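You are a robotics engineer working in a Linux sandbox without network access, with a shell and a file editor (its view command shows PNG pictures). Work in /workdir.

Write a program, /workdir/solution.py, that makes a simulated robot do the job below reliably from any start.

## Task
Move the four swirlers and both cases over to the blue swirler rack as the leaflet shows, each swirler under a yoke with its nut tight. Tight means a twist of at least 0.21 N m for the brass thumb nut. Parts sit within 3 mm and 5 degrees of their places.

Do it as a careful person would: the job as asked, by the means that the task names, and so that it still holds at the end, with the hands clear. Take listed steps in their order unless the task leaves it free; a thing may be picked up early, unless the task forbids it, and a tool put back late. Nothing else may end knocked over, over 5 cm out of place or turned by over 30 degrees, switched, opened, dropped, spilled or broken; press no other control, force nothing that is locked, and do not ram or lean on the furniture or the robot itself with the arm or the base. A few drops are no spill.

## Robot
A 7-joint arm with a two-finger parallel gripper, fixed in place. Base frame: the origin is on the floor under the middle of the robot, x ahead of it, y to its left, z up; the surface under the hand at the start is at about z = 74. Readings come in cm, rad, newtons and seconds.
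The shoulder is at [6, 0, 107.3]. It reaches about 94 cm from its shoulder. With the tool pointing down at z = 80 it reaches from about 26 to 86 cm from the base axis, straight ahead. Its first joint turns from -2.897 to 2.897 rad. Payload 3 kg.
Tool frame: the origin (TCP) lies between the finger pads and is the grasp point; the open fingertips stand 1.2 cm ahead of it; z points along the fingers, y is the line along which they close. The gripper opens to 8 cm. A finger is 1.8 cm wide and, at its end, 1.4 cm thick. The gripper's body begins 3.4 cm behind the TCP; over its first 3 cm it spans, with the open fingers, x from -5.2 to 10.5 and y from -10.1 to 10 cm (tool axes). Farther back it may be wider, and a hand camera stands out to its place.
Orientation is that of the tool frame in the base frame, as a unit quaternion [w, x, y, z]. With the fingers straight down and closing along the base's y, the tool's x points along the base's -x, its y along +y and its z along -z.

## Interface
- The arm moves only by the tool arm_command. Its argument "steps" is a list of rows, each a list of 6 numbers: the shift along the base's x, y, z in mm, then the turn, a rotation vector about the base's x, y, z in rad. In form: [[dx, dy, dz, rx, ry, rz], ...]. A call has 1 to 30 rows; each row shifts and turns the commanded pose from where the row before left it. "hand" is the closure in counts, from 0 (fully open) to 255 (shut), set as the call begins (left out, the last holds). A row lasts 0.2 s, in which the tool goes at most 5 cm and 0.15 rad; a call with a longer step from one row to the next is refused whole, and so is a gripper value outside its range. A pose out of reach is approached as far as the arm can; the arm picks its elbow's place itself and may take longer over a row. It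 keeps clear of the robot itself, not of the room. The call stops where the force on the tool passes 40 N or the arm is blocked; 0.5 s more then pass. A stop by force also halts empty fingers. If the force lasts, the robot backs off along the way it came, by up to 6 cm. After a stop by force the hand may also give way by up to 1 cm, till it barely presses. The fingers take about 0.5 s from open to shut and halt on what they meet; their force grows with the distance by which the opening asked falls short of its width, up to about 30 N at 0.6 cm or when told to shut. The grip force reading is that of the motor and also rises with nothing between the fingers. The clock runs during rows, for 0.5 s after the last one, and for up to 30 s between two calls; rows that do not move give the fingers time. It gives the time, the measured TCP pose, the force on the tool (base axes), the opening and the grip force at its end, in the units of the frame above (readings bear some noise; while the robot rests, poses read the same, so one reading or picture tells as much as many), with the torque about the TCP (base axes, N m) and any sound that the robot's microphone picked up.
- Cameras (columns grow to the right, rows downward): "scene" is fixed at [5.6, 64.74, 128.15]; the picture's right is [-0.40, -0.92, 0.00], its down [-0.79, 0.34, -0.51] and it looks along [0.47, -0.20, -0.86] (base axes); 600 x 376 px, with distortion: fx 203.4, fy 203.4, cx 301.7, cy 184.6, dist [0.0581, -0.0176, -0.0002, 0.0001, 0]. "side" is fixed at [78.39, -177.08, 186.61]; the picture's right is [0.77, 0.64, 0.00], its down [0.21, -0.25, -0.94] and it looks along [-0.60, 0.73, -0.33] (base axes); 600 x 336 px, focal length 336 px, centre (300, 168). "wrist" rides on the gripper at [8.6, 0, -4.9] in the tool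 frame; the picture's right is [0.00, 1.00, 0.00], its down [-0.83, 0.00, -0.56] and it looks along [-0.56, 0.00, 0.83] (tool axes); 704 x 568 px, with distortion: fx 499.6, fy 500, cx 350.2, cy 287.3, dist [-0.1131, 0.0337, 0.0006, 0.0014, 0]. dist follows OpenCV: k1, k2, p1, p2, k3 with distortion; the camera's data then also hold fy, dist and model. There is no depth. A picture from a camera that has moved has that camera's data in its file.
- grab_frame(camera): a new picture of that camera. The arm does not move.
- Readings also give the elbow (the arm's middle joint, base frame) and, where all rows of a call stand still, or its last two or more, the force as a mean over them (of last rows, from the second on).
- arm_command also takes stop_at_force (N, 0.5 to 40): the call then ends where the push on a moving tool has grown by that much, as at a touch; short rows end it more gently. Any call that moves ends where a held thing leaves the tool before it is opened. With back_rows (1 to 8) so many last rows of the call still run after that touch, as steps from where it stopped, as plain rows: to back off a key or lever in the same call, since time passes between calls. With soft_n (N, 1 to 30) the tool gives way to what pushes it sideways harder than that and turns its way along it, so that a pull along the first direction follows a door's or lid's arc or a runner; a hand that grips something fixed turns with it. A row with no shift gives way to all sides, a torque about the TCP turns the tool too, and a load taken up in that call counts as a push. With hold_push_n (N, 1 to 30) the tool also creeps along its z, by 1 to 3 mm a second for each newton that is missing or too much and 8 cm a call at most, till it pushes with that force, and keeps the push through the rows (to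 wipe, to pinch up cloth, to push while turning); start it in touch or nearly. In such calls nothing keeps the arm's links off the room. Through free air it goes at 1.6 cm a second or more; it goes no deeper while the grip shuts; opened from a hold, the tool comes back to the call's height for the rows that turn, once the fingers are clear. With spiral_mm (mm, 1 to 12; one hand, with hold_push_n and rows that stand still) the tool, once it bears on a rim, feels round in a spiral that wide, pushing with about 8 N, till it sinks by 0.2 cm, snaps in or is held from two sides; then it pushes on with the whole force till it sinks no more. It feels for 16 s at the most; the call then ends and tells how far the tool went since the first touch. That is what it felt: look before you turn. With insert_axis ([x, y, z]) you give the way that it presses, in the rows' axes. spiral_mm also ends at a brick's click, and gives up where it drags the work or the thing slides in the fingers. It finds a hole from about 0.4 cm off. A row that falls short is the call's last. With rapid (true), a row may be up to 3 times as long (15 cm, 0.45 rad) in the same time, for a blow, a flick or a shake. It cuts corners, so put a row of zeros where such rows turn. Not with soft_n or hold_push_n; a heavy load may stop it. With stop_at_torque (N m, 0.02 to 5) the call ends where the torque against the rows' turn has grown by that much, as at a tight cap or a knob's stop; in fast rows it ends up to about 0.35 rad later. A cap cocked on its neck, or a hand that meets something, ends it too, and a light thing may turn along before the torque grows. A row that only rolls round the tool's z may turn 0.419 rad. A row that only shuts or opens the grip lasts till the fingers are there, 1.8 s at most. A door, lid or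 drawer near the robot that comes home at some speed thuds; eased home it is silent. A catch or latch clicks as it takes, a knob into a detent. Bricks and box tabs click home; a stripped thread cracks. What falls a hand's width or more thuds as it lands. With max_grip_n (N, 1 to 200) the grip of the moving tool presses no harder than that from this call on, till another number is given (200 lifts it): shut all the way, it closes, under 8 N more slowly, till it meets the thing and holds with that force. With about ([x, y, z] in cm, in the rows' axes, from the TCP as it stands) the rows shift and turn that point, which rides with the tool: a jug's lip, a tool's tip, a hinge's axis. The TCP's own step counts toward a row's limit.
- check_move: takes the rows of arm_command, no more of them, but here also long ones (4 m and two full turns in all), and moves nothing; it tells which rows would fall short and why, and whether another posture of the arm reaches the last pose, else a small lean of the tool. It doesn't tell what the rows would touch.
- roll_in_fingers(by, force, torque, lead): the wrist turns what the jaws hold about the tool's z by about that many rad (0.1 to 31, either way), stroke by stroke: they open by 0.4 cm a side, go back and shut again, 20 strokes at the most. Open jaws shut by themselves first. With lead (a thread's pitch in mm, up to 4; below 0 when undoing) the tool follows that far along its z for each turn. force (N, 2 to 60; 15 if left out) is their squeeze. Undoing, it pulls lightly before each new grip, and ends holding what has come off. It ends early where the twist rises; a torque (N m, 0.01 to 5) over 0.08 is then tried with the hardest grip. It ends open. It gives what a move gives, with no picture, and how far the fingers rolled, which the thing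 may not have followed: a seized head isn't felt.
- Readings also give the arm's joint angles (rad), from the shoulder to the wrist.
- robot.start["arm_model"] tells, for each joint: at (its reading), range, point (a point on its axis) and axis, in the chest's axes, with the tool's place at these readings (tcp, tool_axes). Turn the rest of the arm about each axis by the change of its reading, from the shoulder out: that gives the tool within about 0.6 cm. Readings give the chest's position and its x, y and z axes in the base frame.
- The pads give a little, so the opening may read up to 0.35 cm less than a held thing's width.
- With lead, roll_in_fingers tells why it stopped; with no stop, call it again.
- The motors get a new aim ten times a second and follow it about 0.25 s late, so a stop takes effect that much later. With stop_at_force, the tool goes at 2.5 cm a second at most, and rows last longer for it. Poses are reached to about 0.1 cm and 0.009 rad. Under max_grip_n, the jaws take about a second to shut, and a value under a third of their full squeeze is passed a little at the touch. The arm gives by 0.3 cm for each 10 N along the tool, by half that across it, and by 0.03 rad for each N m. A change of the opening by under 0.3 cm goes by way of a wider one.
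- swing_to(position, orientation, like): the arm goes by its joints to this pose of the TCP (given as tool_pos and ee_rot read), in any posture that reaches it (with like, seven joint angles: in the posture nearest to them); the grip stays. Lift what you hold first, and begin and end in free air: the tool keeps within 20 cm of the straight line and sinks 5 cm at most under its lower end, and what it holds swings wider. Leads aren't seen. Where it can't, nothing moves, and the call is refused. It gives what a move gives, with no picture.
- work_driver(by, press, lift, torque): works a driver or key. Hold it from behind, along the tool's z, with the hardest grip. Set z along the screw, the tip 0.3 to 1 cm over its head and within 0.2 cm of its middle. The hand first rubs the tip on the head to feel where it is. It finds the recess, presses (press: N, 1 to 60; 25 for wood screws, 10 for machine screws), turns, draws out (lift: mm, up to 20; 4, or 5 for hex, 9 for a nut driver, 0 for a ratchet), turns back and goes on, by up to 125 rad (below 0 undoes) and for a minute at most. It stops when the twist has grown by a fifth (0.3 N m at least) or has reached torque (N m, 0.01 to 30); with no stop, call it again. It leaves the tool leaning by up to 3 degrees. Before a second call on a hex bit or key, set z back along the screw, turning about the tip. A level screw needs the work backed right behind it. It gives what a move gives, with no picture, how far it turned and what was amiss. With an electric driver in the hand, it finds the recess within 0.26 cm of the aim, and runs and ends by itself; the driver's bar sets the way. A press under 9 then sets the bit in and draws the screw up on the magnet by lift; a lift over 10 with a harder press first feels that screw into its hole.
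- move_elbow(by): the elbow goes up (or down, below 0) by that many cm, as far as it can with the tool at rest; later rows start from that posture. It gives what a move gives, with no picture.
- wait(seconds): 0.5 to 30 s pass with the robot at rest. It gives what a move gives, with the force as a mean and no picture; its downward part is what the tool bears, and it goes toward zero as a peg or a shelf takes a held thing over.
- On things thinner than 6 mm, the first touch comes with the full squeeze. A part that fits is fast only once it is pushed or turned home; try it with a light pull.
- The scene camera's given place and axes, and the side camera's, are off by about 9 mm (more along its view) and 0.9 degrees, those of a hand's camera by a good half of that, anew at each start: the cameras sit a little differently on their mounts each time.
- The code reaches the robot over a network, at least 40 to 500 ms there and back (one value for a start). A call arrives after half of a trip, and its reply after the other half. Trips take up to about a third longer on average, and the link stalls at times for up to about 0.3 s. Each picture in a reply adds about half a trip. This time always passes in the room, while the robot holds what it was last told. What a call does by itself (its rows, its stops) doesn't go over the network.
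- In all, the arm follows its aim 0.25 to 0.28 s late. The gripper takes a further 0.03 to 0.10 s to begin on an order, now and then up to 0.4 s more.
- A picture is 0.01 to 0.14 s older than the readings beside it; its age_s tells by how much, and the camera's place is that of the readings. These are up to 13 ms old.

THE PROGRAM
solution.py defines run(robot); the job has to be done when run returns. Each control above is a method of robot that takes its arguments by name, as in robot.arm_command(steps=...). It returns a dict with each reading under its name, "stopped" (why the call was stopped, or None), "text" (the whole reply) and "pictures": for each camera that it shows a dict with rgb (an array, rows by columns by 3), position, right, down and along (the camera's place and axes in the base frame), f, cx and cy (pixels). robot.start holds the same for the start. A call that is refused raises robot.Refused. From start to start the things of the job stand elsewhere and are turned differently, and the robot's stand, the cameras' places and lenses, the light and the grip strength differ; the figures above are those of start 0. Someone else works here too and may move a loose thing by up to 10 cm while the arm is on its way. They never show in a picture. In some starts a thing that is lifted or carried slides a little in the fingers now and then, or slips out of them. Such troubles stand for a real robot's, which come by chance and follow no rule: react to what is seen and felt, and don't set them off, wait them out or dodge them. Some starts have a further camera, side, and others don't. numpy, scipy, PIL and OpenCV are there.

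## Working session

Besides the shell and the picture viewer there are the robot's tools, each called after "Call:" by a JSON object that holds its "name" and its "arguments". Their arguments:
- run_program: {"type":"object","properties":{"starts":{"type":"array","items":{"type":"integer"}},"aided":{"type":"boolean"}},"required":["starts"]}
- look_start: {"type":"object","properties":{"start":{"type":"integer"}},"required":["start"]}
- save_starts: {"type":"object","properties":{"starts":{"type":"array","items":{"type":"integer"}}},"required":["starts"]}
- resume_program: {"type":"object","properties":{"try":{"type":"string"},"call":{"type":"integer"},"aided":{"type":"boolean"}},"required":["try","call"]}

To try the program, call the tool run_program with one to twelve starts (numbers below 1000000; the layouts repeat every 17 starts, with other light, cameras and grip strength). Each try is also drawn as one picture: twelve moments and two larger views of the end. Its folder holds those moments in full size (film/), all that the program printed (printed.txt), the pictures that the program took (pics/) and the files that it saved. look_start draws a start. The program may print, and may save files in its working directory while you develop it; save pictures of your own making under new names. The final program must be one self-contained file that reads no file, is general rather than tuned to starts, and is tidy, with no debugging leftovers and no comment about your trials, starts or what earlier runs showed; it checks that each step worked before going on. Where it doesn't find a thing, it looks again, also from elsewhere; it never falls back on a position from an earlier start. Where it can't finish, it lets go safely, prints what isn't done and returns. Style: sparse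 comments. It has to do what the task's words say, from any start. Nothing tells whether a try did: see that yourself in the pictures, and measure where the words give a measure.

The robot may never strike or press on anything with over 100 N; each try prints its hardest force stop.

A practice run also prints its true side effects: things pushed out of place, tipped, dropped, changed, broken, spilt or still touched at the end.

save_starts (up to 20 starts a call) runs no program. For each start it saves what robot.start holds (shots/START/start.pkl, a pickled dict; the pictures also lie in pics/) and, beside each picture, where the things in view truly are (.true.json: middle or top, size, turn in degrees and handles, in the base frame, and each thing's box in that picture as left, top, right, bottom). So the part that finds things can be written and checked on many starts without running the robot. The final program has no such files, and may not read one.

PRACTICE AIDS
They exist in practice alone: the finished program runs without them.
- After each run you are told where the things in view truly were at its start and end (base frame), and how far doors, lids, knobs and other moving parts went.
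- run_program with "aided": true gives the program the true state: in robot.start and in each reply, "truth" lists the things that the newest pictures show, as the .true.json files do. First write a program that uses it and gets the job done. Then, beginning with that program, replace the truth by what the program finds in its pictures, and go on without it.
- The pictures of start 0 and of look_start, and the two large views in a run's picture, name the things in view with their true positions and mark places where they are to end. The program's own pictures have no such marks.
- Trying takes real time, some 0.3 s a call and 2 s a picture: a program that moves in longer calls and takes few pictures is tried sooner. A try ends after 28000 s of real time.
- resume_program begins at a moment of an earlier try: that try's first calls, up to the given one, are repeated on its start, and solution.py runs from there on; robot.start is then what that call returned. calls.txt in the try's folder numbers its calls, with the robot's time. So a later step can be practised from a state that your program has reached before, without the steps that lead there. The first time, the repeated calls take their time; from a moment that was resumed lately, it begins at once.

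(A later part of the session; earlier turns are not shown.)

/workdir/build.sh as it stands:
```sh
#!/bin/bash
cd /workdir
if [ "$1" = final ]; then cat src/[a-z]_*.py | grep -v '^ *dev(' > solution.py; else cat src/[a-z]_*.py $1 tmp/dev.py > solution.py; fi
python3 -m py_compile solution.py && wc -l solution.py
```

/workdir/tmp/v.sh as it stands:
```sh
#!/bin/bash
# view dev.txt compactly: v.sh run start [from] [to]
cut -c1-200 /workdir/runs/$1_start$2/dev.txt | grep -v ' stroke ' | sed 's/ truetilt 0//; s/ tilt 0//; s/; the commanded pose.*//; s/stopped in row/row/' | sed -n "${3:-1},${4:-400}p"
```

Call:
{"name": "run_program", "arguments": {"starts": [500,501,502,503,504,505,506,507,508,509,510,511]}}

```text
start 500: the program ran to its end; ended at 1137 s after 706 calls; force stops 0; side effects: none; picture: runs/040_start500/film.png
truly, at the start (base frame, cm): small swirler middle [33.2, 82.0, 77.1], turned 0.0 degrees; neck yoke middle [14.1, 64.0, 74.5], turned -149.0 degrees; small swirler middle [33.5, 68.9, 77.1], turned -158.0 degrees; neck yoke middle [30.9, 46.4, 74.5], turned 46.0 degrees; small swirler middle [22.3, 53.3, 77.1], turned 46.0 degrees; neck yoke middle [42.8, 35.6, 74.5], turned 67.0 degrees; small swirler middle [22.4, 67.0, 77.1], turned -29.0 degrees; neck yoke middle [51.7, 26.4, 74.5], turned 136.0 degrees; pin case middle [83.0, 25.7, 75.9], turned 131.0 degrees; target case middle [65.6, 25.0, 75.9], turned -148.0 degrees; brass thumb nut middle [81.9, 42.0, 74.8], turned -132.0 degrees; brass thumb nut middle [56.3, 20.6, 74.8], turned 111.0 degrees; brass thumb nut middle [76.0, 29.8, 74.8], turned 164.0 degrees; brass thumb nut middle [72.6, 21.3, 74.8], turned -95.0 degrees
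truly, at the end (base frame, cm): small swirler middle [42.3, 56.5, 78.6], turned -23.0 degrees; neck yoke middle [42.3, 56.6, 79.0], turned 135.0 degrees; small swirler middle [47.1, 51.7, 78.6], turned -164.0 degrees; neck yoke middle [51.8, 46.9, 79.0], turned 135.0 degrees; small swirler middle [56.7, 42.1, 78.6], turned 1.0 degrees; neck yoke middle [56.6, 42.1, 79.0], turned 135.0 degrees; small swirler middle [51.9, 46.9, 78.6], turned -51.0 degrees; neck yoke middle [47.0, 51.7, 79.0], turned 135.0 degrees; pin case middle [37.3, 61.5, 77.4], turned -45.0 degrees; target case middle [61.7, 37.2, 77.4], turned -45.0 degrees; brass thumb nut middle [45.9, 60.2, 80.3], turned -143.0 degrees; brass thumb nut middle [60.4, 45.8, 80.3], turned 119.0 degrees; brass thumb nut middle [50.7, 55.4, 80.3], turned -165.0 degrees; brass thumb nut middle [55.5, 50.6, 80.3], turned -121.0 degrees; blue swirler rack middle [49.5, 49.3, 77.4], turned -45.0 degrees
Trying the swirler again: a part slipped out of the fingers.
Trying the nut again: a part slipped out of the fingers.
All parts are in their places and the nuts are tight.

start 501: the program ran to its end; ended at 1225 s after 654 calls; force stops 0; side effects: none; picture: runs/040_start501/film.png
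truly, at the start (base frame, cm): small swirler middle [19.0, 70.8, 77.1], turned -81.0 degrees; neck yoke middle [10.1, 45.8, 74.5], turned -136.0 degrees; small swirler middle [8.1, 75.4, 77.1], turned -7.0 degrees; neck yoke middle [17.3, 49.2, 74.5], turned 60.0 degrees; small swirler middle [5.3, 65.0, 77.1], turned -159.0 degrees; neck yoke middle [28.8, 37.4, 74.5], turned -115.0 degrees; small swirler middle [24.8, 82.5, 77.1], turned -106.0 degrees; neck yoke middle [39.7, 24.3, 74.5], turned 36.0 degrees; pin case middle [57.2, 21.0, 75.9], turned -32.0 degrees; target case middle [64.5, 31.8, 75.9], turned -65.0 degrees; brass thumb nut middle [71.3, 40.3, 74.8], turned 163.0 degrees; brass thumb nut middle [56.7, 33.7, 74.8], turned 143.0 degrees; brass thumb nut middle [47.8, 25.7, 74.8], turned -10.0 degrees; brass thumb nut middle [50.0, 12.8, 74.8], turned 101.0 degrees; blue swirler rack middle [35.4, 49.2, 77.4], turned -45.0 degrees; leaflet middle [49.4, 63.3, 91.3], turned -45.0 degrees
truly, at the end (base frame, cm): small swirler middle [37.8, 46.9, 78.6], turned -102.0 degrees; neck yoke middle [37.8, 46.9, 79.0], turned 135.0 degrees; small swirler middle [32.9, 51.7, 78.6], turned -29.0 degrees; neck yoke middle [32.9, 51.6, 79.0], turned -45.0 degrees; small swirler middle [42.5, 42.1, 78.6], turned 157.0 degrees; neck yoke middle [28.2, 56.5, 79.0], turned 135.0 degrees; small swirler middle [28.1, 56.5, 78.6], turned -86.0 degrees; neck yoke middle [42.5, 42.1, 79.0], turned 135.0 degrees; pin case middle [23.1, 61.4, 77.4], turned -45.0 degrees; target case middle [47.4, 37.1, 77.4], turned -45.0 degrees; brass thumb nut middle [31.8, 60.2, 80.3], turned 127.0 degrees; brass thumb nut middle [36.6, 55.4, 80.3], turned -134.0 degrees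; brass thumb nut middle [41.4, 50.6, 80.3], turned 20.0 degrees; brass thumb nut middle [46.2, 45.8, 80.3], turned 108.0 degrees; blue swirler rack middle [35.3, 49.3, 77.4], turned -45.0 degrees; leaflet middle [49.4, 63.3, 91.3], turned -45.0 degrees
Trying the swirler again: the swirler or a part beside it is not where it was.
All parts are in their places and the nuts are tight.

start 502: the program ran to its end; ended at 1192 s after 710 calls; force stops 1, the hardest at 49 N; side effects: none; picture: runs/040_start502/film.png
truly, at the start (base frame, cm): small swirler middle [15.7, 74.5, 77.1], turned 58.0 degrees; neck yoke middle [5.0, 58.3, 74.5], turned 29.0 degrees; small swirler middle [4.1, 74.7, 77.1], turned 92.0 degrees; neck yoke middle [18.5, 48.2, 74.5], turned 49.0 degrees; small swirler middle [26.1, 80.6, 77.1], turned -23.0 degrees; neck yoke middle [30.9, 34.3, 74.5], turned -132.0 degrees; small swirler middle [11.4, 67.1, 77.1], turned 41.0 degrees; neck yoke middle [42.2, 19.5, 74.5], turned 40.0 degrees; pin case middle [61.1, 24.2, 75.9], turned -162.0 degrees; target case middle [74.2, 41.7, 75.9], turned 103.0 degrees; brass thumb nut middle [50.6, 12.2, 74.8], turned -4.0 degrees; brass thumb nut middle [50.8, 25.6, 74.8], turned -40.0 degrees; brass thumb nut middle [57.3, 34.6, 74.8], turned 101.0 degrees; brass thumb nut middle [54.7, 18.0, 74.8], turned 31.0 degrees
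truly, at the end (base frame, cm): small swirler middle [33.1, 51.7, 78.6], turned 35.0 degrees; neck yoke middle [33.1, 51.8, 79.0], turned -46.0 degrees; small swirler middle [37.8, 46.8, 78.6], turned 50.0 degrees; neck yoke middle [37.9, 46.8, 79.0], turned 135.0 degrees; small swirler middle [28.3, 56.5, 78.6], turned -1.0 degrees; neck yoke middle [28.3, 56.5, 79.0], turned 135.0 degrees; small swirler middle [42.6, 42.1, 78.6], turned -3.0 degrees; neck yoke middle [42.6, 42.0, 79.0], turned 134.0 degrees; pin case middle [23.4, 61.5, 77.4], turned -45.0 degrees; target case middle [47.5, 37.0, 77.4], turned -45.0 degrees; brass thumb nut middle [46.3, 45.7, 80.3], turned 5.0 degrees; brass thumb nut middle [41.6, 50.5, 80.3], turned -32.0 degrees; brass thumb nut middle [32.0, 60.2, 80.3], turned 87.0 degrees; brass thumb nut middle [36.8, 55.4, 80.3], turned 57.0 degrees; blue swirler rack middle [35.5, 49.3, 77.4], turned -45.0 degrees; leaflet middle [49.6, 64.0, 91.3], turned -45.0 degrees
Trying the yoke again: the yoke or a part beside it is not where it was.
Trying the target case again: the force on the tool passed its limit at 49 N (the readings are from after the stop).
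All parts are in their places and the nuts are tight.

start 503: the program ran to its end; ended at 1202 s after 685 calls; force stops 0; side effects: none; picture: runs/040_start503/film.png
truly, at the start (base frame, cm): small swirler middle [12.2, 49.8, 77.1], turned -54.0 degrees; neck yoke middle [6.6, 43.3, 74.5], turned 29.0 degrees; small swirler middle [16.0, 57.2, 77.1], turned 76.0 degrees; neck yoke middle [16.3, 32.4, 74.5], turned 64.0 degrees; small swirler middle [20.1, 65.7, 77.1], turned -166.0 degrees; neck yoke middle [28.1, 22.5, 74.5], turned -157.0 degrees; small swirler middle [6.7, 61.9, 77.1], turned -66.0 degrees; neck yoke middle [41.1, 9.9, 74.5], turned 42.0 degrees; pin case middle [56.1, 6.5, 75.9], turned -40.0 degrees; target case middle [63.1, 12.8, 75.9], turned -100.0 degrees; brass thumb nut middle [47.8, 11.5, 74.8], turned -41.0 degrees; brass thumb nut middle [54.3, 17.7, 74.8], turned -16.0 degrees; brass thumb nut middle [71.5, 32.4, 74.8], turned 71.0 degrees; brass thumb nut middle [64.7, 26.4, 74.8], turned 165.0 degrees; leaflet middle [49.4, 49.1, 91.3], turned -45.0 degrees; blue swirler rack middle [35.4, 35.1, 77.4], turned -45.0 degrees
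truly, at the end (base frame, cm): small swirler middle [42.0, 28.2, 78.6], turned -98.0 degrees; neck yoke middle [27.4, 42.4, 79.0], turned -44.0 degrees; small swirler middle [37.1, 32.9, 78.6], turned 32.0 degrees; neck yoke middle [37.1, 32.9, 79.0], turned -44.0 degrees; small swirler middle [27.4, 42.4, 78.6], turned -116.0 degrees; neck yoke middle [42.0, 28.1, 79.0], turned 136.0 degrees; small swirler middle [32.3, 37.7, 78.6], turned -111.0 degrees; neck yoke middle [32.3, 37.7, 79.0], turned 136.0 degrees; pin case middle [22.4, 47.3, 77.4], turned -44.0 degrees; target case middle [47.1, 23.2, 77.4], turned -45.0 degrees; brass thumb nut middle [45.7, 31.9, 80.3], turned -9.0 degrees; brass thumb nut middle [40.8, 36.6, 80.3], turned 60.0 degrees; brass thumb nut middle [31.1, 46.2, 80.3], turned -57.0 degrees; brass thumb nut middle [35.9, 41.4, 80.3], turned 84.0 degrees; leaflet middle [49.4, 49.1, 91.3], turned -45.0 degrees; blue swirler rack middle [34.7, 35.3, 77.4], turned -44.0 degrees
Trying the swirler again: the swirler or a part beside it is not where it was.
All parts are in their places and the nuts are tight.

start 504: the program ran to its end; ended at 1458 s after 728 calls; force stops 0; side effects: none; picture: runs/040_start504/film.png
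truly, at the start (base frame, cm): small swirler middle [4.7, 57.2, 77.1], turned -147.0 degrees; neck yoke middle [-6.7, 58.8, 74.5], turned 40.0 degrees; small swirler middle [-5.8, 71.0, 77.1], turned -95.0 degrees; neck yoke middle [12.4, 45.0, 74.5], turned -163.0 degrees; small swirler middle [9.9, 79.7, 77.1], turned 126.0 degrees; neck yoke middle [23.2, 35.5, 74.5], turned 44.0 degrees; small swirler middle [6.6, 66.2, 77.1], turned 28.0 degrees; neck yoke middle [35.2, 26.5, 74.5], turned 41.0 degrees; pin case middle [49.4, 21.6, 75.9], turned 93.0 degrees; target case middle [58.5, 34.4, 75.9], turned -47.0 degrees; brass thumb nut middle [34.3, 16.1, 74.8], turned 103.0 degrees; brass thumb nut middle [42.9, 29.7, 74.8], turned -145.0 degrees; brass thumb nut middle [63.2, 50.3, 74.8], turned 61.0 degrees; brass thumb nut middle [45.2, 15.5, 74.8], turned -35.0 degrees; blue swirler rack middle [28.3, 49.2, 77.4], turned -45.0 degrees; leaflet middle [42.3, 63.3, 91.3], turned -45.0 degrees
truly, at the end (base frame, cm): small swirler middle [35.2, 42.2, 78.6], turned 170.0 degrees; neck yoke middle [25.7, 51.9, 79.0], turned -45.0 degrees; small swirler middle [25.6, 51.9, 78.6], turned -118.0 degrees; neck yoke middle [30.5, 47.1, 79.0], turned 134.0 degrees; small swirler middle [20.9, 56.7, 78.6], turned 102.0 degrees; neck yoke middle [20.9, 56.7, 79.0], turned -45.0 degrees; small swirler middle [30.4, 47.1, 78.6], turned 6.0 degrees; neck yoke middle [35.3, 42.2, 79.0], turned -46.0 degrees; pin case middle [15.9, 61.7, 77.4], turned -45.0 degrees; target case middle [40.2, 37.3, 77.4], turned -46.0 degrees; brass thumb nut middle [38.9, 45.9, 80.3], turned 112.0 degrees; brass thumb nut middle [29.4, 55.5, 80.3], turned -93.0 degrees; brass thumb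 nut middle [24.6, 60.4, 80.3], turned 86.0 degrees; brass thumb nut middle [34.1, 50.7, 80.3], turned -27.0 degrees; blue swirler rack middle [28.1, 49.5, 77.4], turned -45.0 degrees; leaflet middle [42.3, 63.3, 91.3], turned -45.0 degrees
All parts are in their places and the nuts are tight.

start 505: the program ran to its end; ended at 1091 s after 672 calls; force stops 0; side effects: none; picture: runs/040_start505/film.png
truly, at the start (base frame, cm): small swirler middle [31.4, 77.6, 77.1], turned 107.0 degrees; neck yoke middle [7.5, 53.0, 74.5], turned -123.0 degrees; small swirler middle [17.9, 79.8, 77.1], turned 103.0 degrees; neck yoke middle [22.2, 39.3, 74.5], turned 41.0 degrees; small swirler middle [20.9, 68.5, 77.1], turned -51.0 degrees; neck yoke middle [30.3, 25.1, 74.5], turned 37.0 degrees; small swirler middle [1.6, 66.1, 77.1], turned -136.0 degrees; neck yoke middle [43.0, 15.8, 74.5], turned 43.0 degrees; pin case middle [54.8, 14.0, 75.9], turned -137.0 degrees; target case middle [65.5, 23.7, 75.9], turned 13.0 degrees; brass thumb nut middle [53.2, 23.2, 74.8], turned -44.0 degrees; brass thumb nut middle [35.7, 15.3, 74.8], turned 60.0 degrees; brass thumb nut middle [72.4, 29.4, 74.8], turned 117.0 degrees; brass thumb nut middle [62.4, 16.5, 74.8], turned -128.0 degrees; blue swirler rack middle [35.4, 42.1, 77.4], turned -45.0 degrees; leaflet middle [49.4, 56.2, 91.3], turned -45.0 degrees
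truly, at the end (base frame, cm): small swirler middle [27.9, 49.5, 78.6], turned 63.0 degrees; neck yoke middle [32.7, 44.7, 79.0], turned 135.0 degrees; small swirler middle [32.7, 44.7, 78.6], turned 83.0 degrees; neck yoke middle [27.9, 49.5, 79.0], turned -45.0 degrees; small swirler middle [37.5, 39.9, 78.6], turned -50.0 degrees; neck yoke middle [42.3, 35.2, 79.0], turned -45.0 degrees; small swirler middle [42.3, 35.2, 78.6], turned 180.0 degrees; neck yoke middle [37.5, 39.9, 79.0], turned 136.0 degrees; pin case middle [22.9, 54.4, 77.4], turned -45.0 degrees; target case middle [47.3, 30.1, 77.4], turned -45.0 degrees; brass thumb nut middle [41.2, 43.6, 80.3], turned -60.0 degrees; brass thumb nut middle [46.0, 38.8, 80.3], turned 65.0 degrees; brass thumb nut middle [31.5, 53.2, 80.3], turned 147.0 degrees; brass thumb nut middle [36.4, 48.4, 80.3], turned -121.0 degrees; blue swirler rack middle [35.1, 42.3, 77.4], turned -45.0 degrees; leaflet middle [49.4, 56.2, 91.3], turned -45.0 degrees
All parts are in their places and the nuts are tight.

start 506: the program ran to its end; ended at 1170 s after 710 calls; force stops 0; side effects: none; picture: runs/040_start506/film.png
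truly, at the start (base frame, cm): small swirler middle [59.0, 37.2, 77.1], turned 100.0 degrees; neck yoke middle [49.4, 33.6, 74.5], turned 9.0 degrees; small swirler middle [56.3, 46.8, 77.1], turned 41.0 degrees; neck yoke middle [50.4, 16.9, 74.5], turned -3.0 degrees; small swirler middle [67.7, 36.8, 77.1], turned -115.0 degrees; neck yoke middle [49.2, 2.6, 74.5], turned 4.0 degrees; small swirler middle [80.4, 42.3, 77.1], turned 108.0 degrees; neck yoke middle [48.7, -12.3, 74.5], turned -7.0 degrees; pin case middle [58.0, -25.4, 75.9], turned 5.0 degrees; target case middle [69.6, -16.7, 75.9], turned 133.0 degrees; brass thumb nut middle [62.4, -17.3, 74.8], turned -90.0 degrees; brass thumb nut middle [65.8, -25.1, 74.8], turned 121.0 degrees; brass thumb nut middle [78.0, -14.9, 74.8], turned -25.0 degrees; brass thumb nut middle [47.7, -26.5, 74.8], turned 112.0 degrees; blue swirler rack middle [64.8, 9.8, 77.4], turned -90.0 degrees; leaflet middle [84.7, 9.8, 91.3], turned -90.0 degrees
truly, at the end (base frame, cm): small swirler middle [64.9, -0.3, 78.6], turned 60.0 degrees; neck yoke middle [64.9, 13.2, 79.0], turned -90.0 degrees; small swirler middle [64.9, 6.5, 78.6], turned -3.0 degrees; neck yoke middle [64.9, 20.0, 79.0], turned -89.0 degrees; small swirler middle [64.9, 13.2, 78.6], turned -134.0 degrees; neck yoke middle [64.8, -0.3, 79.0], turned 90.0 degrees; small swirler middle [64.9, 20.0, 78.6], turned 120.0 degrees; neck yoke middle [65.0, 6.5, 79.0], turned 90.0 degrees; pin case middle [64.8, 27.1, 77.4], turned -90.0 degrees; target case middle [64.9, -7.3, 77.4], turned -90.0 degrees; brass thumb nut middle [70.1, 6.4, 80.3], turned -91.0 degrees; brass thumb nut middle [70.1, 13.2, 80.3], turned 114.0 degrees; brass thumb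 nut middle [70.1, 20.0, 80.3], turned -114.0 degrees; brass thumb nut middle [70.1, -0.4, 80.3], turned 124.0 degrees; blue swirler rack middle [64.9, 9.8, 77.4], turned -90.0 degrees; leaflet middle [84.7, 9.8, 91.3], turned -90.0 degrees
Trying the swirler again: a part slipped out of the fingers.
Trying the nut again: a part slipped out of the fingers.
Trying the nut again: a part slipped out of the fingers.
All parts are in their places and the nuts are tight.

start 507: the program ran to its end; ended at 1171 s after 702 calls; force stops 0; side effects: none; picture: runs/040_start507/film.png
truly, at the start (base frame, cm): small swirler middle [33.5, 50.5, 77.1], turned 5.0 degrees; neck yoke middle [32.2, 37.2, 74.5], turned 145.0 degrees; small swirler middle [52.8, 38.9, 77.1], turned 110.0 degrees; neck yoke middle [34.7, 16.8, 74.5], turned 130.0 degrees; small swirler middle [64.9, 39.5, 77.1], turned -73.0 degrees; neck yoke middle [35.1, 3.0, 74.5], turned -169.0 degrees; small swirler middle [66.0, 49.6, 77.1], turned -124.0 degrees; neck yoke middle [38.4, -14.3, 74.5], turned -10.0 degrees; pin case middle [44.9, -25.6, 75.9], turned -80.0 degrees; target case middle [66.8, -15.8, 75.9], turned 90.0 degrees; brass thumb nut middle [57.4, -17.0, 74.8], turned 96.0 degrees; brass thumb nut middle [66.6, -22.0, 74.8], turned 159.0 degrees; brass thumb nut middle [30.6, -20.0, 74.8], turned 111.0 degrees; brass thumb nut middle [35.4, -29.2, 74.8], turned -136.0 degrees; leaflet middle [69.7, 9.8, 91.3], turned -90.0 degrees; blue swirler rack middle [49.8, 9.8, 77.4], turned -90.0 degrees
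truly, at the end (base frame, cm): small swirler middle [49.9, -0.3, 78.6], turned -62.0 degrees; neck yoke middle [49.8, 20.0, 79.0], turned 90.0 degrees; small swirler middle [49.9, 6.5, 78.6], turned 90.0 degrees; neck yoke middle [49.8, 6.4, 79.0], turned 90.0 degrees; small swirler middle [49.8, 13.3, 78.6], turned -5.0 degrees; neck yoke middle [49.9, -0.4, 79.0], turned -90.0 degrees; small swirler middle [49.8, 20.0, 78.6], turned -146.0 degrees; neck yoke middle [49.9, 13.2, 79.0], turned 90.0 degrees; pin case middle [49.8, 27.1, 77.4], turned -90.0 degrees; target case middle [49.8, -7.4, 77.4], turned -90.0 degrees; brass thumb nut middle [55.1, 13.3, 80.3], turned 77.0 degrees; brass thumb nut middle [55.1, 20.1, 80.3], turned 86.0 degrees; brass thumb nut middle [55.1, -0.3, 80.3], turned 142.0 degrees; brass thumb nut middle [55.1, 6.5, 80.3], turned -129.0 degrees; leaflet middle [69.7, 9.8, 91.3], turned -90.0 degrees; blue swirler rack middle [49.9, 9.9, 77.4], turned -90.0 degrees
Trying the yoke again: the yoke or a part beside it is not where it was.
Trying the nut again: a part slipped out of the fingers.
All parts are in their places and the nuts are tight.

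start 508: the program ran to its end; ended at 1093 s after 664 calls; force stops 0; side effects: none; picture: runs/040_start508/film.png
truly, at the start (base frame, cm): small swirler middle [71.8, 41.6, 77.1], turned 77.0 degrees; neck yoke middle [34.0, 35.0, 74.5], turned 14.0 degrees; small swirler middle [43.1, 39.2, 77.1], turned 14.0 degrees; neck yoke middle [34.9, 19.6, 74.5], turned -35.0 degrees; small swirler middle [50.9, 35.9, 77.1], turned 92.0 degrees; neck yoke middle [36.5, -0.1, 74.5], turned -1.0 degrees; small swirler middle [55.1, 43.0, 77.1], turned -20.0 degrees; neck yoke middle [34.7, -18.4, 74.5], turned -8.0 degrees; pin case middle [44.0, -26.7, 75.9], turned -88.0 degrees; target case middle [56.9, -22.0, 75.9], turned -107.0 degrees; brass thumb nut middle [72.7, -23.8, 74.8], turned -71.0 degrees; brass thumb nut middle [42.4, -16.6, 74.8], turned 157.0 degrees; brass thumb nut middle [57.8, -14.8, 74.8], turned -111.0 degrees; brass thumb nut middle [31.2, 3.4, 74.8], turned -7.0 degrees; blue swirler rack middle [49.8, 9.8, 77.4], turned -90.0 degrees; leaflet middle [69.9, 8.5, 91.3], turned -90.0 degrees
truly, at the end (base frame, cm): small swirler middle [49.8, 20.1, 78.6], turned 176.0 degrees; neck yoke middle [49.8, 20.0, 79.0], turned -90.0 degrees; small swirler middle [49.9, -0.3, 78.6], turned -31.0 degrees; neck yoke middle [49.8, 13.2, 79.0], turned -90.0 degrees; small swirler middle [49.9, 6.5, 78.6], turned 69.0 degrees; neck yoke middle [49.9, -0.4, 79.0], turned -91.0 degrees; small swirler middle [49.8, 13.3, 78.6], turned -41.0 degrees; neck yoke middle [49.9, 6.5, 79.0], turned 90.0 degrees; pin case middle [49.8, 27.0, 77.4], turned -90.0 degrees; target case middle [49.9, -7.4, 77.4], turned -89.0 degrees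; brass thumb nut middle [55.1, 20.1, 80.3], turned -92.0 degrees; brass thumb nut middle [55.1, 6.5, 80.3], turned -173.0 degrees; brass thumb nut middle [55.1, 13.3, 80.3], turned -99.0 degrees; brass thumb nut middle [55.1, -0.3, 80.3], turned -23.0 degrees; leaflet middle [69.9, 8.5, 91.3], turned -90.0 degrees; blue swirler rack middle [49.9, 9.9, 77.4], turned -90.0 degrees
Trying the swirler again: the swirler or a part beside it is not where it was.
All parts are in their places and the nuts are tight.

start 509: the program ran to its end; ended at 1127 s after 649 calls; force stops 0; side effects: none; picture: runs/040_start509/film.png
truly, at the start (base frame, cm): small swirler middle [41.7, 36.4, 77.1], turned -114.0 degrees; neck yoke middle [74.4, 48.2, 74.5], turned 147.0 degrees; small swirler middle [47.1, 44.5, 77.1], turned -137.0 degrees; neck yoke middle [42.1, 15.8, 74.5], turned -2.0 degrees; small swirler middle [55.1, 38.2, 77.1], turned -81.0 degrees; neck yoke middle [41.6, 1.8, 74.5], turned 2.0 degrees; small swirler middle [38.1, 45.8, 77.1], turned 107.0 degrees; neck yoke middle [41.1, -16.0, 74.5], turned -2.0 degrees; pin case middle [51.4, -28.2, 75.9], turned 157.0 degrees; target case middle [60.0, -25.4, 75.9], turned -76.0 degrees; brass thumb nut middle [53.2, -17.6, 74.8], turned 71.0 degrees; brass thumb nut middle [63.8, -16.7, 74.8], turned -8.0 degrees; brass thumb nut middle [71.6, -21.2, 74.8], turned 156.0 degrees; brass thumb nut middle [35.5, -5.0, 74.8], turned 84.0 degrees
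truly, at the end (base frame, cm): small swirler middle [54.9, -0.4, 78.6], turned -159.0 degrees; neck yoke middle [54.9, 6.4, 79.0], turned 90.0 degrees; small swirler middle [55.0, 13.2, 78.6], turned -160.0 degrees; neck yoke middle [55.0, 13.1, 79.0], turned -90.0 degrees; small swirler middle [55.0, 20.0, 78.6], turned -103.0 degrees; neck yoke middle [55.0, 20.0, 79.0], turned -90.0 degrees; small swirler middle [54.9, 6.4, 78.6], turned 62.0 degrees; neck yoke middle [54.9, -0.4, 79.0], turned 90.0 degrees; pin case middle [55.0, 27.0, 77.4], turned -89.0 degrees; target case middle [55.0, -7.5, 77.4], turned -89.0 degrees; brass thumb nut middle [60.2, 6.4, 80.3], turned 102.0 degrees; brass thumb nut middle [60.2, 13.2, 80.3], turned -58.0 degrees; brass thumb nut middle [60.2, 20.0, 80.3], turned 95.0 degrees; brass thumb nut middle [60.2, -0.4, 80.3], turned 69.0 degrees; leaflet middle [74.7, 9.8, 91.3], turned -90.0 degrees; blue swirler rack middle [55.0, 9.8, 77.4], turned -90.0 degrees
All parts are in their places and the nuts are tight.

start 510: the program ran to its end; ended at 1212 s after 674 calls; force stops 0; side effects: none; picture: runs/040_start510/film.png
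truly, at the start (base frame, cm): small swirler middle [15.0, 66.4, 77.1], turned -44.0 degrees; neck yoke middle [2.0, 63.6, 74.5], turned 23.0 degrees; small swirler middle [-2.4, 55.1, 77.1], turned -164.0 degrees; neck yoke middle [24.7, 32.9, 74.5], turned 45.0 degrees; small swirler middle [24.3, 74.1, 77.1], turned 8.0 degrees; neck yoke middle [33.2, 24.0, 74.5], turned 143.0 degrees; small swirler middle [8.7, 53.0, 77.1], turned 69.0 degrees; neck yoke middle [39.5, 18.0, 74.5], turned 121.0 degrees; pin case middle [56.4, 11.8, 75.9], turned -146.0 degrees; target case middle [62.3, 27.6, 75.9], turned -54.0 degrees; brass thumb nut middle [74.0, 40.1, 74.8], turned 40.0 degrees; brass thumb nut middle [47.2, 15.6, 74.8], turned -101.0 degrees; brass thumb nut middle [55.2, 22.1, 74.8], turned -78.0 degrees; brass thumb nut middle [45.5, 9.7, 74.8], turned 103.0 degrees; leaflet middle [49.4, 56.2, 91.3], turned -45.0 degrees; blue swirler rack middle [35.4, 42.1, 77.4], turned -45.0 degrees
truly, at the end (base frame, cm): small swirler middle [32.7, 44.7, 78.6], turned -65.0 degrees; neck yoke middle [32.6, 44.7, 79.0], turned -44.0 degrees; small swirler middle [37.6, 39.9, 78.6], turned 152.0 degrees; neck yoke middle [27.9, 49.5, 79.0], turned -45.0 degrees; small swirler middle [27.9, 49.5, 78.6], turned -38.0 degrees; neck yoke middle [42.4, 35.1, 79.0], turned 135.0 degrees; small swirler middle [42.4, 35.1, 78.6], turned 25.0 degrees; neck yoke middle [37.5, 39.9, 79.0], turned 136.0 degrees; pin case middle [22.9, 54.4, 77.4], turned -45.0 degrees; target case middle [47.3, 30.3, 77.4], turned -45.0 degrees; brass thumb nut middle [31.5, 53.2, 80.3], turned 13.0 degrees; brass thumb nut middle [41.2, 43.6, 80.3], turned -93.0 degrees; brass thumb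 nut middle [36.3, 48.4, 80.3], turned -71.0 degrees; brass thumb nut middle [46.0, 38.8, 80.3], turned 110.0 degrees; blue swirler rack middle [35.1, 42.3, 77.4], turned -45.0 degrees; leaflet middle [49.4, 56.2, 91.3], turned -45.0 degrees
All parts are in their places and the nuts are tight.

start 511: the program ran to its end; ended at 1087 s after 671 calls; force stops 0; side effects: none; picture: runs/040_start511/film.png
truly, at the start (base frame, cm): small swirler middle [48.4, 42.7, 77.1], turned 78.0 degrees; neck yoke middle [39.6, 32.1, 74.5], turned 155.0 degrees; small swirler middle [59.8, 36.4, 77.1], turned -132.0 degrees; neck yoke middle [43.1, 16.9, 74.5], turned 9.0 degrees; small swirler middle [71.1, 41.9, 77.1], turned -163.0 degrees; neck yoke middle [43.6, 1.9, 74.5], turned 10.0 degrees; small swirler middle [39.1, 47.0, 77.1], turned -66.0 degrees; neck yoke middle [45.8, -23.8, 74.5], turned -32.0 degrees; pin case middle [69.7, -18.6, 75.9], turned 44.0 degrees; target case middle [67.2, -29.4, 75.9], turned 136.0 degrees; brass thumb nut middle [35.8, 5.4, 74.8], turned -110.0 degrees; brass thumb nut middle [57.7, -17.1, 74.8], turned 151.0 degrees; brass thumb nut middle [39.8, -9.2, 74.8], turned -82.0 degrees; brass thumb nut middle [36.2, -20.3, 74.8], turned -136.0 degrees; blue swirler rack middle [54.8, 9.8, 77.4], turned -90.0 degrees; leaflet middle [74.7, 9.8, 91.3], turned -90.0 degrees
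truly, at the end (base frame, cm): small swirler middle [54.8, 6.7, 78.6], turned 34.0 degrees; neck yoke middle [54.8, -0.1, 79.0], turned 90.0 degrees; small swirler middle [54.8, 13.5, 78.6], turned -132.0 degrees; neck yoke middle [54.7, 13.5, 79.0], turned -89.0 degrees; small swirler middle [54.7, 20.3, 78.6], turned 175.0 degrees; neck yoke middle [54.7, 20.3, 79.0], turned 90.0 degrees; small swirler middle [54.8, -0.1, 78.6], turned -110.0 degrees; neck yoke middle [54.8, 6.6, 79.0], turned -90.0 degrees; pin case middle [54.7, 27.3, 77.4], turned -89.0 degrees; target case middle [54.8, -7.1, 77.4], turned -89.0 degrees; brass thumb nut middle [60.0, 0.0, 80.3], turned -130.0 degrees; brass thumb nut middle [60.0, 20.4, 80.3], turned -178.0 degrees; brass thumb nut middle [60.0, 6.8, 80.3], turned -74.0 degrees; brass thumb nut middle [60.0, 13.6, 80.3], turned -108.0 degrees; leaflet middle [74.7, 9.8, 91.3], turned -90.0 degrees; blue swirler rack middle [54.8, 10.1, 77.4], turned -90.0 degrees
All parts are in their places and the nuts are tight.
```

```bash
cd /workdir; ls runs/040_start502 runs/040_start502/film; ls runs/040_start502/pics | tail -44 | grep png | tr '\n' ' '; tail -62 runs/040_start502/calls.txt | awk '{printf "%s:%s:%s ", $1,$2,substr($4,1,3)}'; grep -l 'leaflet' shots/9/pics/*.true.json 2>/dev/null | head -1; ls runs | grep -E "start($(seq -s'|' 9 17 600))$"
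```

```text
runs/040_start502:
calls.txt
film
film.png
pics
printed.txt
solution.py

runs/040_start502/film:
00_0s.png
01_55s.png
02_97s.png
03_124s.png
04_196s.png
05_276s.png
06_403s.png
07_554s.png
08_767s.png
09_896s.png
10_1048s.png
11_1192s.png
597_wrist.png 675_wrist.png 679_wrist.png 682_wrist.png 685_wrist.png 689_wrist.png 697_wrist.png 702_wrist.png 705_wrist.png 709_wrist.png 714_wrist.png 716_wrist.png 727_wrist.png 730_wrist.png 733_wrist.png 737_wrist.png 740_wrist.png 743_wrist.png 748_wrist.png 756_wrist.png 759_wrist.png 762_wrist.png 649:1099.1:arm 650:1099.3:gra 651:1099.8:che 652:1102.0:arm 653:1102.2:gra 654:1105.5:arm 655:1107.1:arm 656:1107.3:gra 657:1109.0:che 658:1110.3:arm 659:1116.9:arm 660:1120.8:arm 661:1121.0:gra 662:1123.3:arm 663:1123.5:gra 664:1124.9:arm 665:1125.2:che 666:1131.9:arm 667:1133.5:arm 668:1136.2:arm 669:1137.3:arm 670:1138.3:arm 671:1140.0:arm 672:1140.2:che 673:1142.3:arm 674:1142.5:gra 675:1142.8:che 676:1145.8:arm 677:1146.0:gra 678:1146.3:che 679:1149.3:arm 680:1149.5:gra 681:1151.7:che 682:1152.0:che 683:1155.1:arm 684:1155.3:gra 685:1155.7:che 686:1158.0:arm 687:1158.1:gra 688:1161.4:arm 689:1163.0:arm 690:1163.2:gra 691:1163.8:che 692:1170.5:arm 693:1171.3:arm 694:1171.5:gra 695:1173.4:arm 696:1176.2:arm 697:1177.3:arm 698:1178.3:arm 699:1180.0:arm 700:1180.2:che 701:1183.7:arm 702:1183.9:gra 703:1184.3:che 704:1186.5:arm 705:1186.7:gra 706:1187.0:che 707:1188.9:arm 708:1189.0:gra 709:1189.9:che 710:1191.7:arm 012_start9
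017_start9
019_start60
028_start213
029_start213
033_start315
036_start417
040_start502
```

```bash
cd /workdir && python3 - <<'E'
import cv2,numpy as np
ims=[]
for n in (702,705,709,714,716,727,730,733):
    im=cv2.resize(cv2.imread(f'/workdir/runs/040_start502/pics/{n}_wrist.png'),None,fx=.6,fy=.6,interpolation=cv2.INTER_AREA); im=(255*(im/255.)**0.75).astype(np.uint8)
    cv2.putText(im,str(n),(4,16),0,.5,(0,255,255)); ims.append(im)
cv2.imwrite('/workdir/tmp/o.png',np.vstack([np.hstack(ims[:4]),np.hstack(ims[4:])]))
E
```

```text
(no output)
```

View /workdir/tmp/o.png

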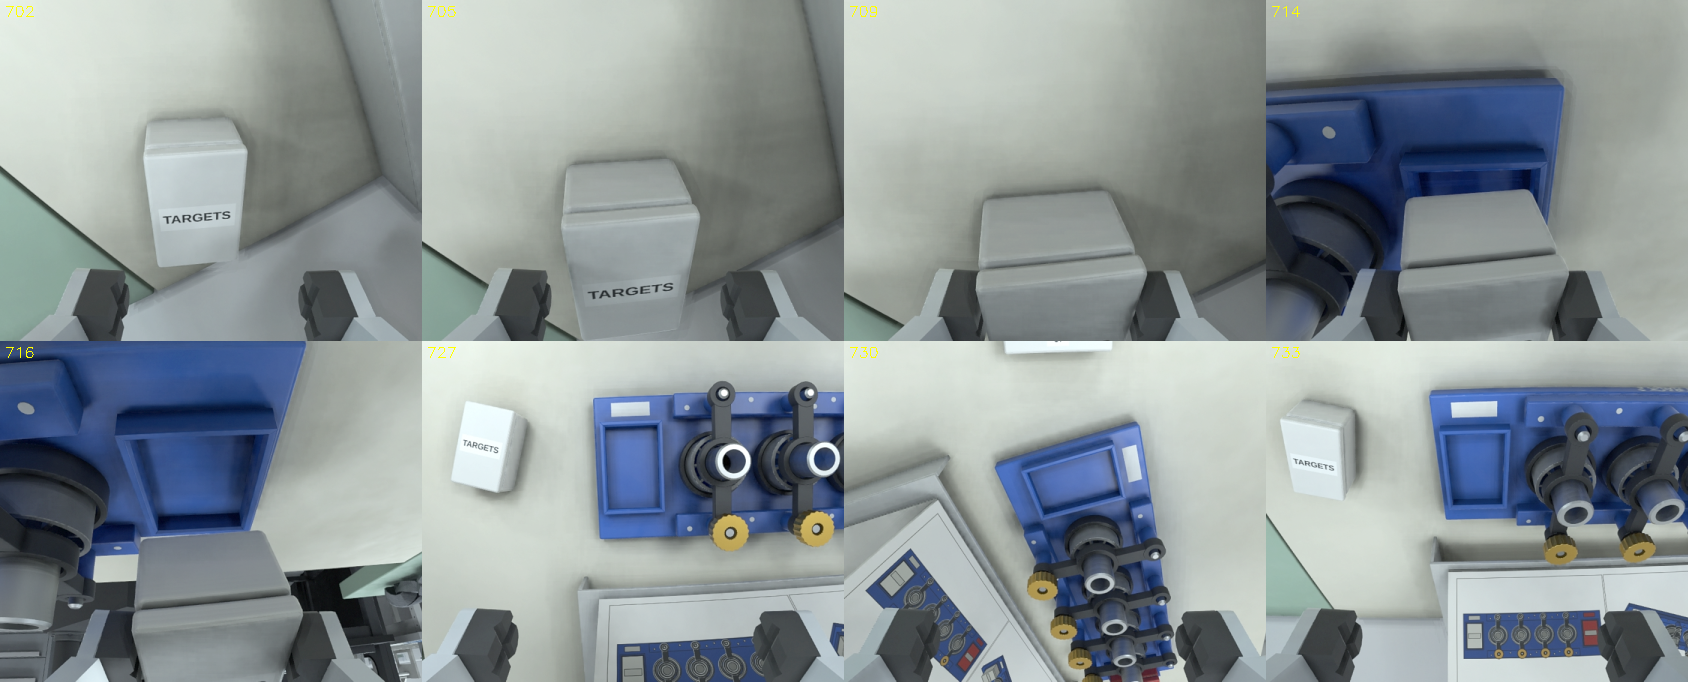

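```bash
cd /workdir && ./build.sh
```

```text
1924 solution.py
```

Call:
{"name": "run_program", "arguments": {"starts": [502], "aided": true}}

```text
start 502: the program ran to its end; ended at 1154 s after 710 calls; force stops 2, the hardest at 46 N; side effects: none; picture: runs/041_start502/film.png
truly, at the start (base frame, cm): small swirler middle [15.7, 74.5, 77.1], turned 58.0 degrees; neck yoke middle [5.0, 58.3, 74.5], turned 29.0 degrees; small swirler middle [4.1, 74.7, 77.1], turned 92.0 degrees; neck yoke middle [18.5, 48.2, 74.5], turned 49.0 degrees; small swirler middle [26.1, 80.6, 77.1], turned -23.0 degrees; neck yoke middle [30.9, 34.3, 74.5], turned -132.0 degrees; small swirler middle [11.4, 67.1, 77.1], turned 41.0 degrees; neck yoke middle [42.2, 19.5, 74.5], turned 40.0 degrees; pin case middle [61.1, 24.2, 75.9], turned -162.0 degrees; target case middle [74.2, 41.7, 75.9], turned 103.0 degrees; brass thumb nut middle [50.6, 12.2, 74.8], turned -4.0 degrees; brass thumb nut middle [50.8, 25.6, 74.8], turned -40.0 degrees; brass thumb nut middle [57.3, 34.6, 74.8], turned 101.0 degrees; brass thumb nut middle [54.7, 18.0, 74.8], turned 31.0 degrees
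truly, at the end (base frame, cm): small swirler middle [33.0, 51.7, 78.6], turned 37.0 degrees; neck yoke middle [33.0, 51.7, 79.0], turned -45.0 degrees; small swirler middle [37.8, 46.9, 78.6], turned 47.0 degrees; neck yoke middle [37.8, 46.9, 79.0], turned 136.0 degrees; small swirler middle [28.2, 56.5, 78.6], turned 0.0 degrees; neck yoke middle [28.2, 56.5, 79.0], turned 135.0 degrees; small swirler middle [42.6, 42.1, 78.6], turned -4.0 degrees; neck yoke middle [42.6, 42.0, 79.0], turned 135.0 degrees; pin case middle [23.2, 61.5, 77.4], turned -45.0 degrees; target case middle [47.6, 37.1, 77.4], turned -45.0 degrees; brass thumb nut middle [46.3, 45.7, 80.3], turned 7.0 degrees; brass thumb nut middle [41.5, 50.5, 80.3], turned -34.0 degrees; brass thumb nut middle [31.9, 60.2, 80.3], turned 132.0 degrees; brass thumb nut middle [36.7, 55.4, 80.3], turned 62.0 degrees; blue swirler rack middle [35.4, 49.3, 77.4], turned -45.0 degrees; leaflet middle [49.5, 64.1, 91.3], turned -45.0 degrees
Trying the yoke again: the fingers missed the yoke.
Trying the nut again: the nut or a part beside it is not where it was.
Trying the target case again: the force on the tool passed its limit at 46 N (the readings are from after the stop).
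All parts are in their places and the nuts are tight.
```

```bash
cd /workdir && cp tmp/final_040.py solution.py; tmp/v.sh 041 502 1 3000 | grep -A30 'plan.*target case' | cut -c1-160 | head -24; cat runs/040_start502/pics/714_wrist.json | tr -d ' \n' | cut -c1-600
```

```text
1049s c647 p89 plan 2.44 [78.50 0.55 77.59 -0.32 0.14 -0.00] 4.40 | target case [32.71 22.19 1.88]
1061s c651 p90 spot 1.00 0.91 0.05 | target case [32.75 22.21 1.88] err [0.05 -0.03 -0.04] dyaw 0.4
1064s c654 p91 spot 1.00 0.99 0.07 | target case [32.74 22.26 1.88] err [0.08 0.01 -0.04] dyaw 0.6
1069s c656 p91 closed 4.50 25.90 [0.10 -0.30 -0.20]
1069s c657 p92 gauge 0.88 0.56 | target case [32.40 22.42 1.91] tilt 8 err [-0.05 0.26 -0.00] dyaw 6.4
1080s c661 p93 gauge 0.80 4.58 | target case [17.09 1.36 3.35] tilt 35 err [1.12 0.68 -1.86] truetilt 8 dyaw 3.4
1082s c663 p94 gauge 0.70 1.05 | target case [17.17 -0.84 6.30] tilt 7 err [-0.28 -0.64 -2.31] truetilt 28 dyaw 3.5
1084s c664 p94 NOTE row 2: the force on the tool passed its limit at 46 N (the readings are from after the stop)
1084s c664 p94 TROUBLE the force on the tool passed its limit at 46 N (the readings are from after the stop)
1110s c681 p97 plan 1.13 [55.13 0.50 77.76 1.55 -0.02 -0.00] 7 | target case [29.38 -2.57 2.05] tilt 1
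1115s c684 p98 spot 1.00 0.75 0.24 | target case [29.57 -2.65 2.05] tilt 1 err [0.12 -0.11 0.14] dyaw 0.1
1118s c687 p99 spot 1.00 0.73 0.12 | target case [29.53 -2.63 2.05] tilt 1 err [0.10 -0.07 0.14] dyaw -1.0
1123s c689 p99 closed 6.97 24.50 [-0.60 0.20 -0.20]
1123s c690 p100 gauge 0.89 0.09 | target case [29.53 -2.60 2.02] tilt 1 err [0.03 -0.15 0.11] dyaw -0.6
1130s c693 p101 gauge 0.76 0.15 | target case [17.40 0.13 5.17] tilt 1 err [0.02 -0.03 0.06] truetilt 1 dyaw -0.0
1134s c695 p101 lowered 1.12 [0.15 -0.01] [-0.40 0.10 0.20]
1138s c696 p101 NOTE row 6: it sank and bears again, or is held from two sides
1138s c696 p101 felt {'spiral_mm': 3} 0.10 [-0.00 0.08] [0.20 0.60 -0.80]
1146s c702 p102 confirm 0.94 0.02 | target case [17.22 0.02 3.38] err [0.00 -0.07 -0.04] dyaw -0.0
1151s c708 p104 confirm 0.81 0.04 | swirler [-3.38 0.03 4.58] err [0.05 -0.02 -0.03]
1151s c708 p104 confirm 0.48 0.07 | swirler [10.25 0.05 4.58] err [0.08 -0.07 -0.03]
1151s c708 p104 confirm 0.74 0.06 | swirler [3.41 0.05 4.58] err [0.06 -0.02 -0.03]
1151s c708 p104 confirm 0.79 0.08 | swirler [-10.12 0.03 4.58] err [0.10 -0.04 -0.03]
1151s c708 p104 confirm 0.75 0.07 | yoke [-3.36 0.06 5.00] err [0.09 -0.02 -0.01] dyaw 0.2
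{"position":[55.0,43.62,85.83],"right":[0.6733,-0.7393,-0.0006],"down":[-0.6145,-0.5599,0.5558],"along":[-0.4112,-0.3739,-0.8313],"f":499.6,"cx":350.2,"cy":287.3,"fy":500.0,"dist":[-0.1131,0.0337,0.0006,0.0014,0],"model":"radial","age_s":0.109}
```

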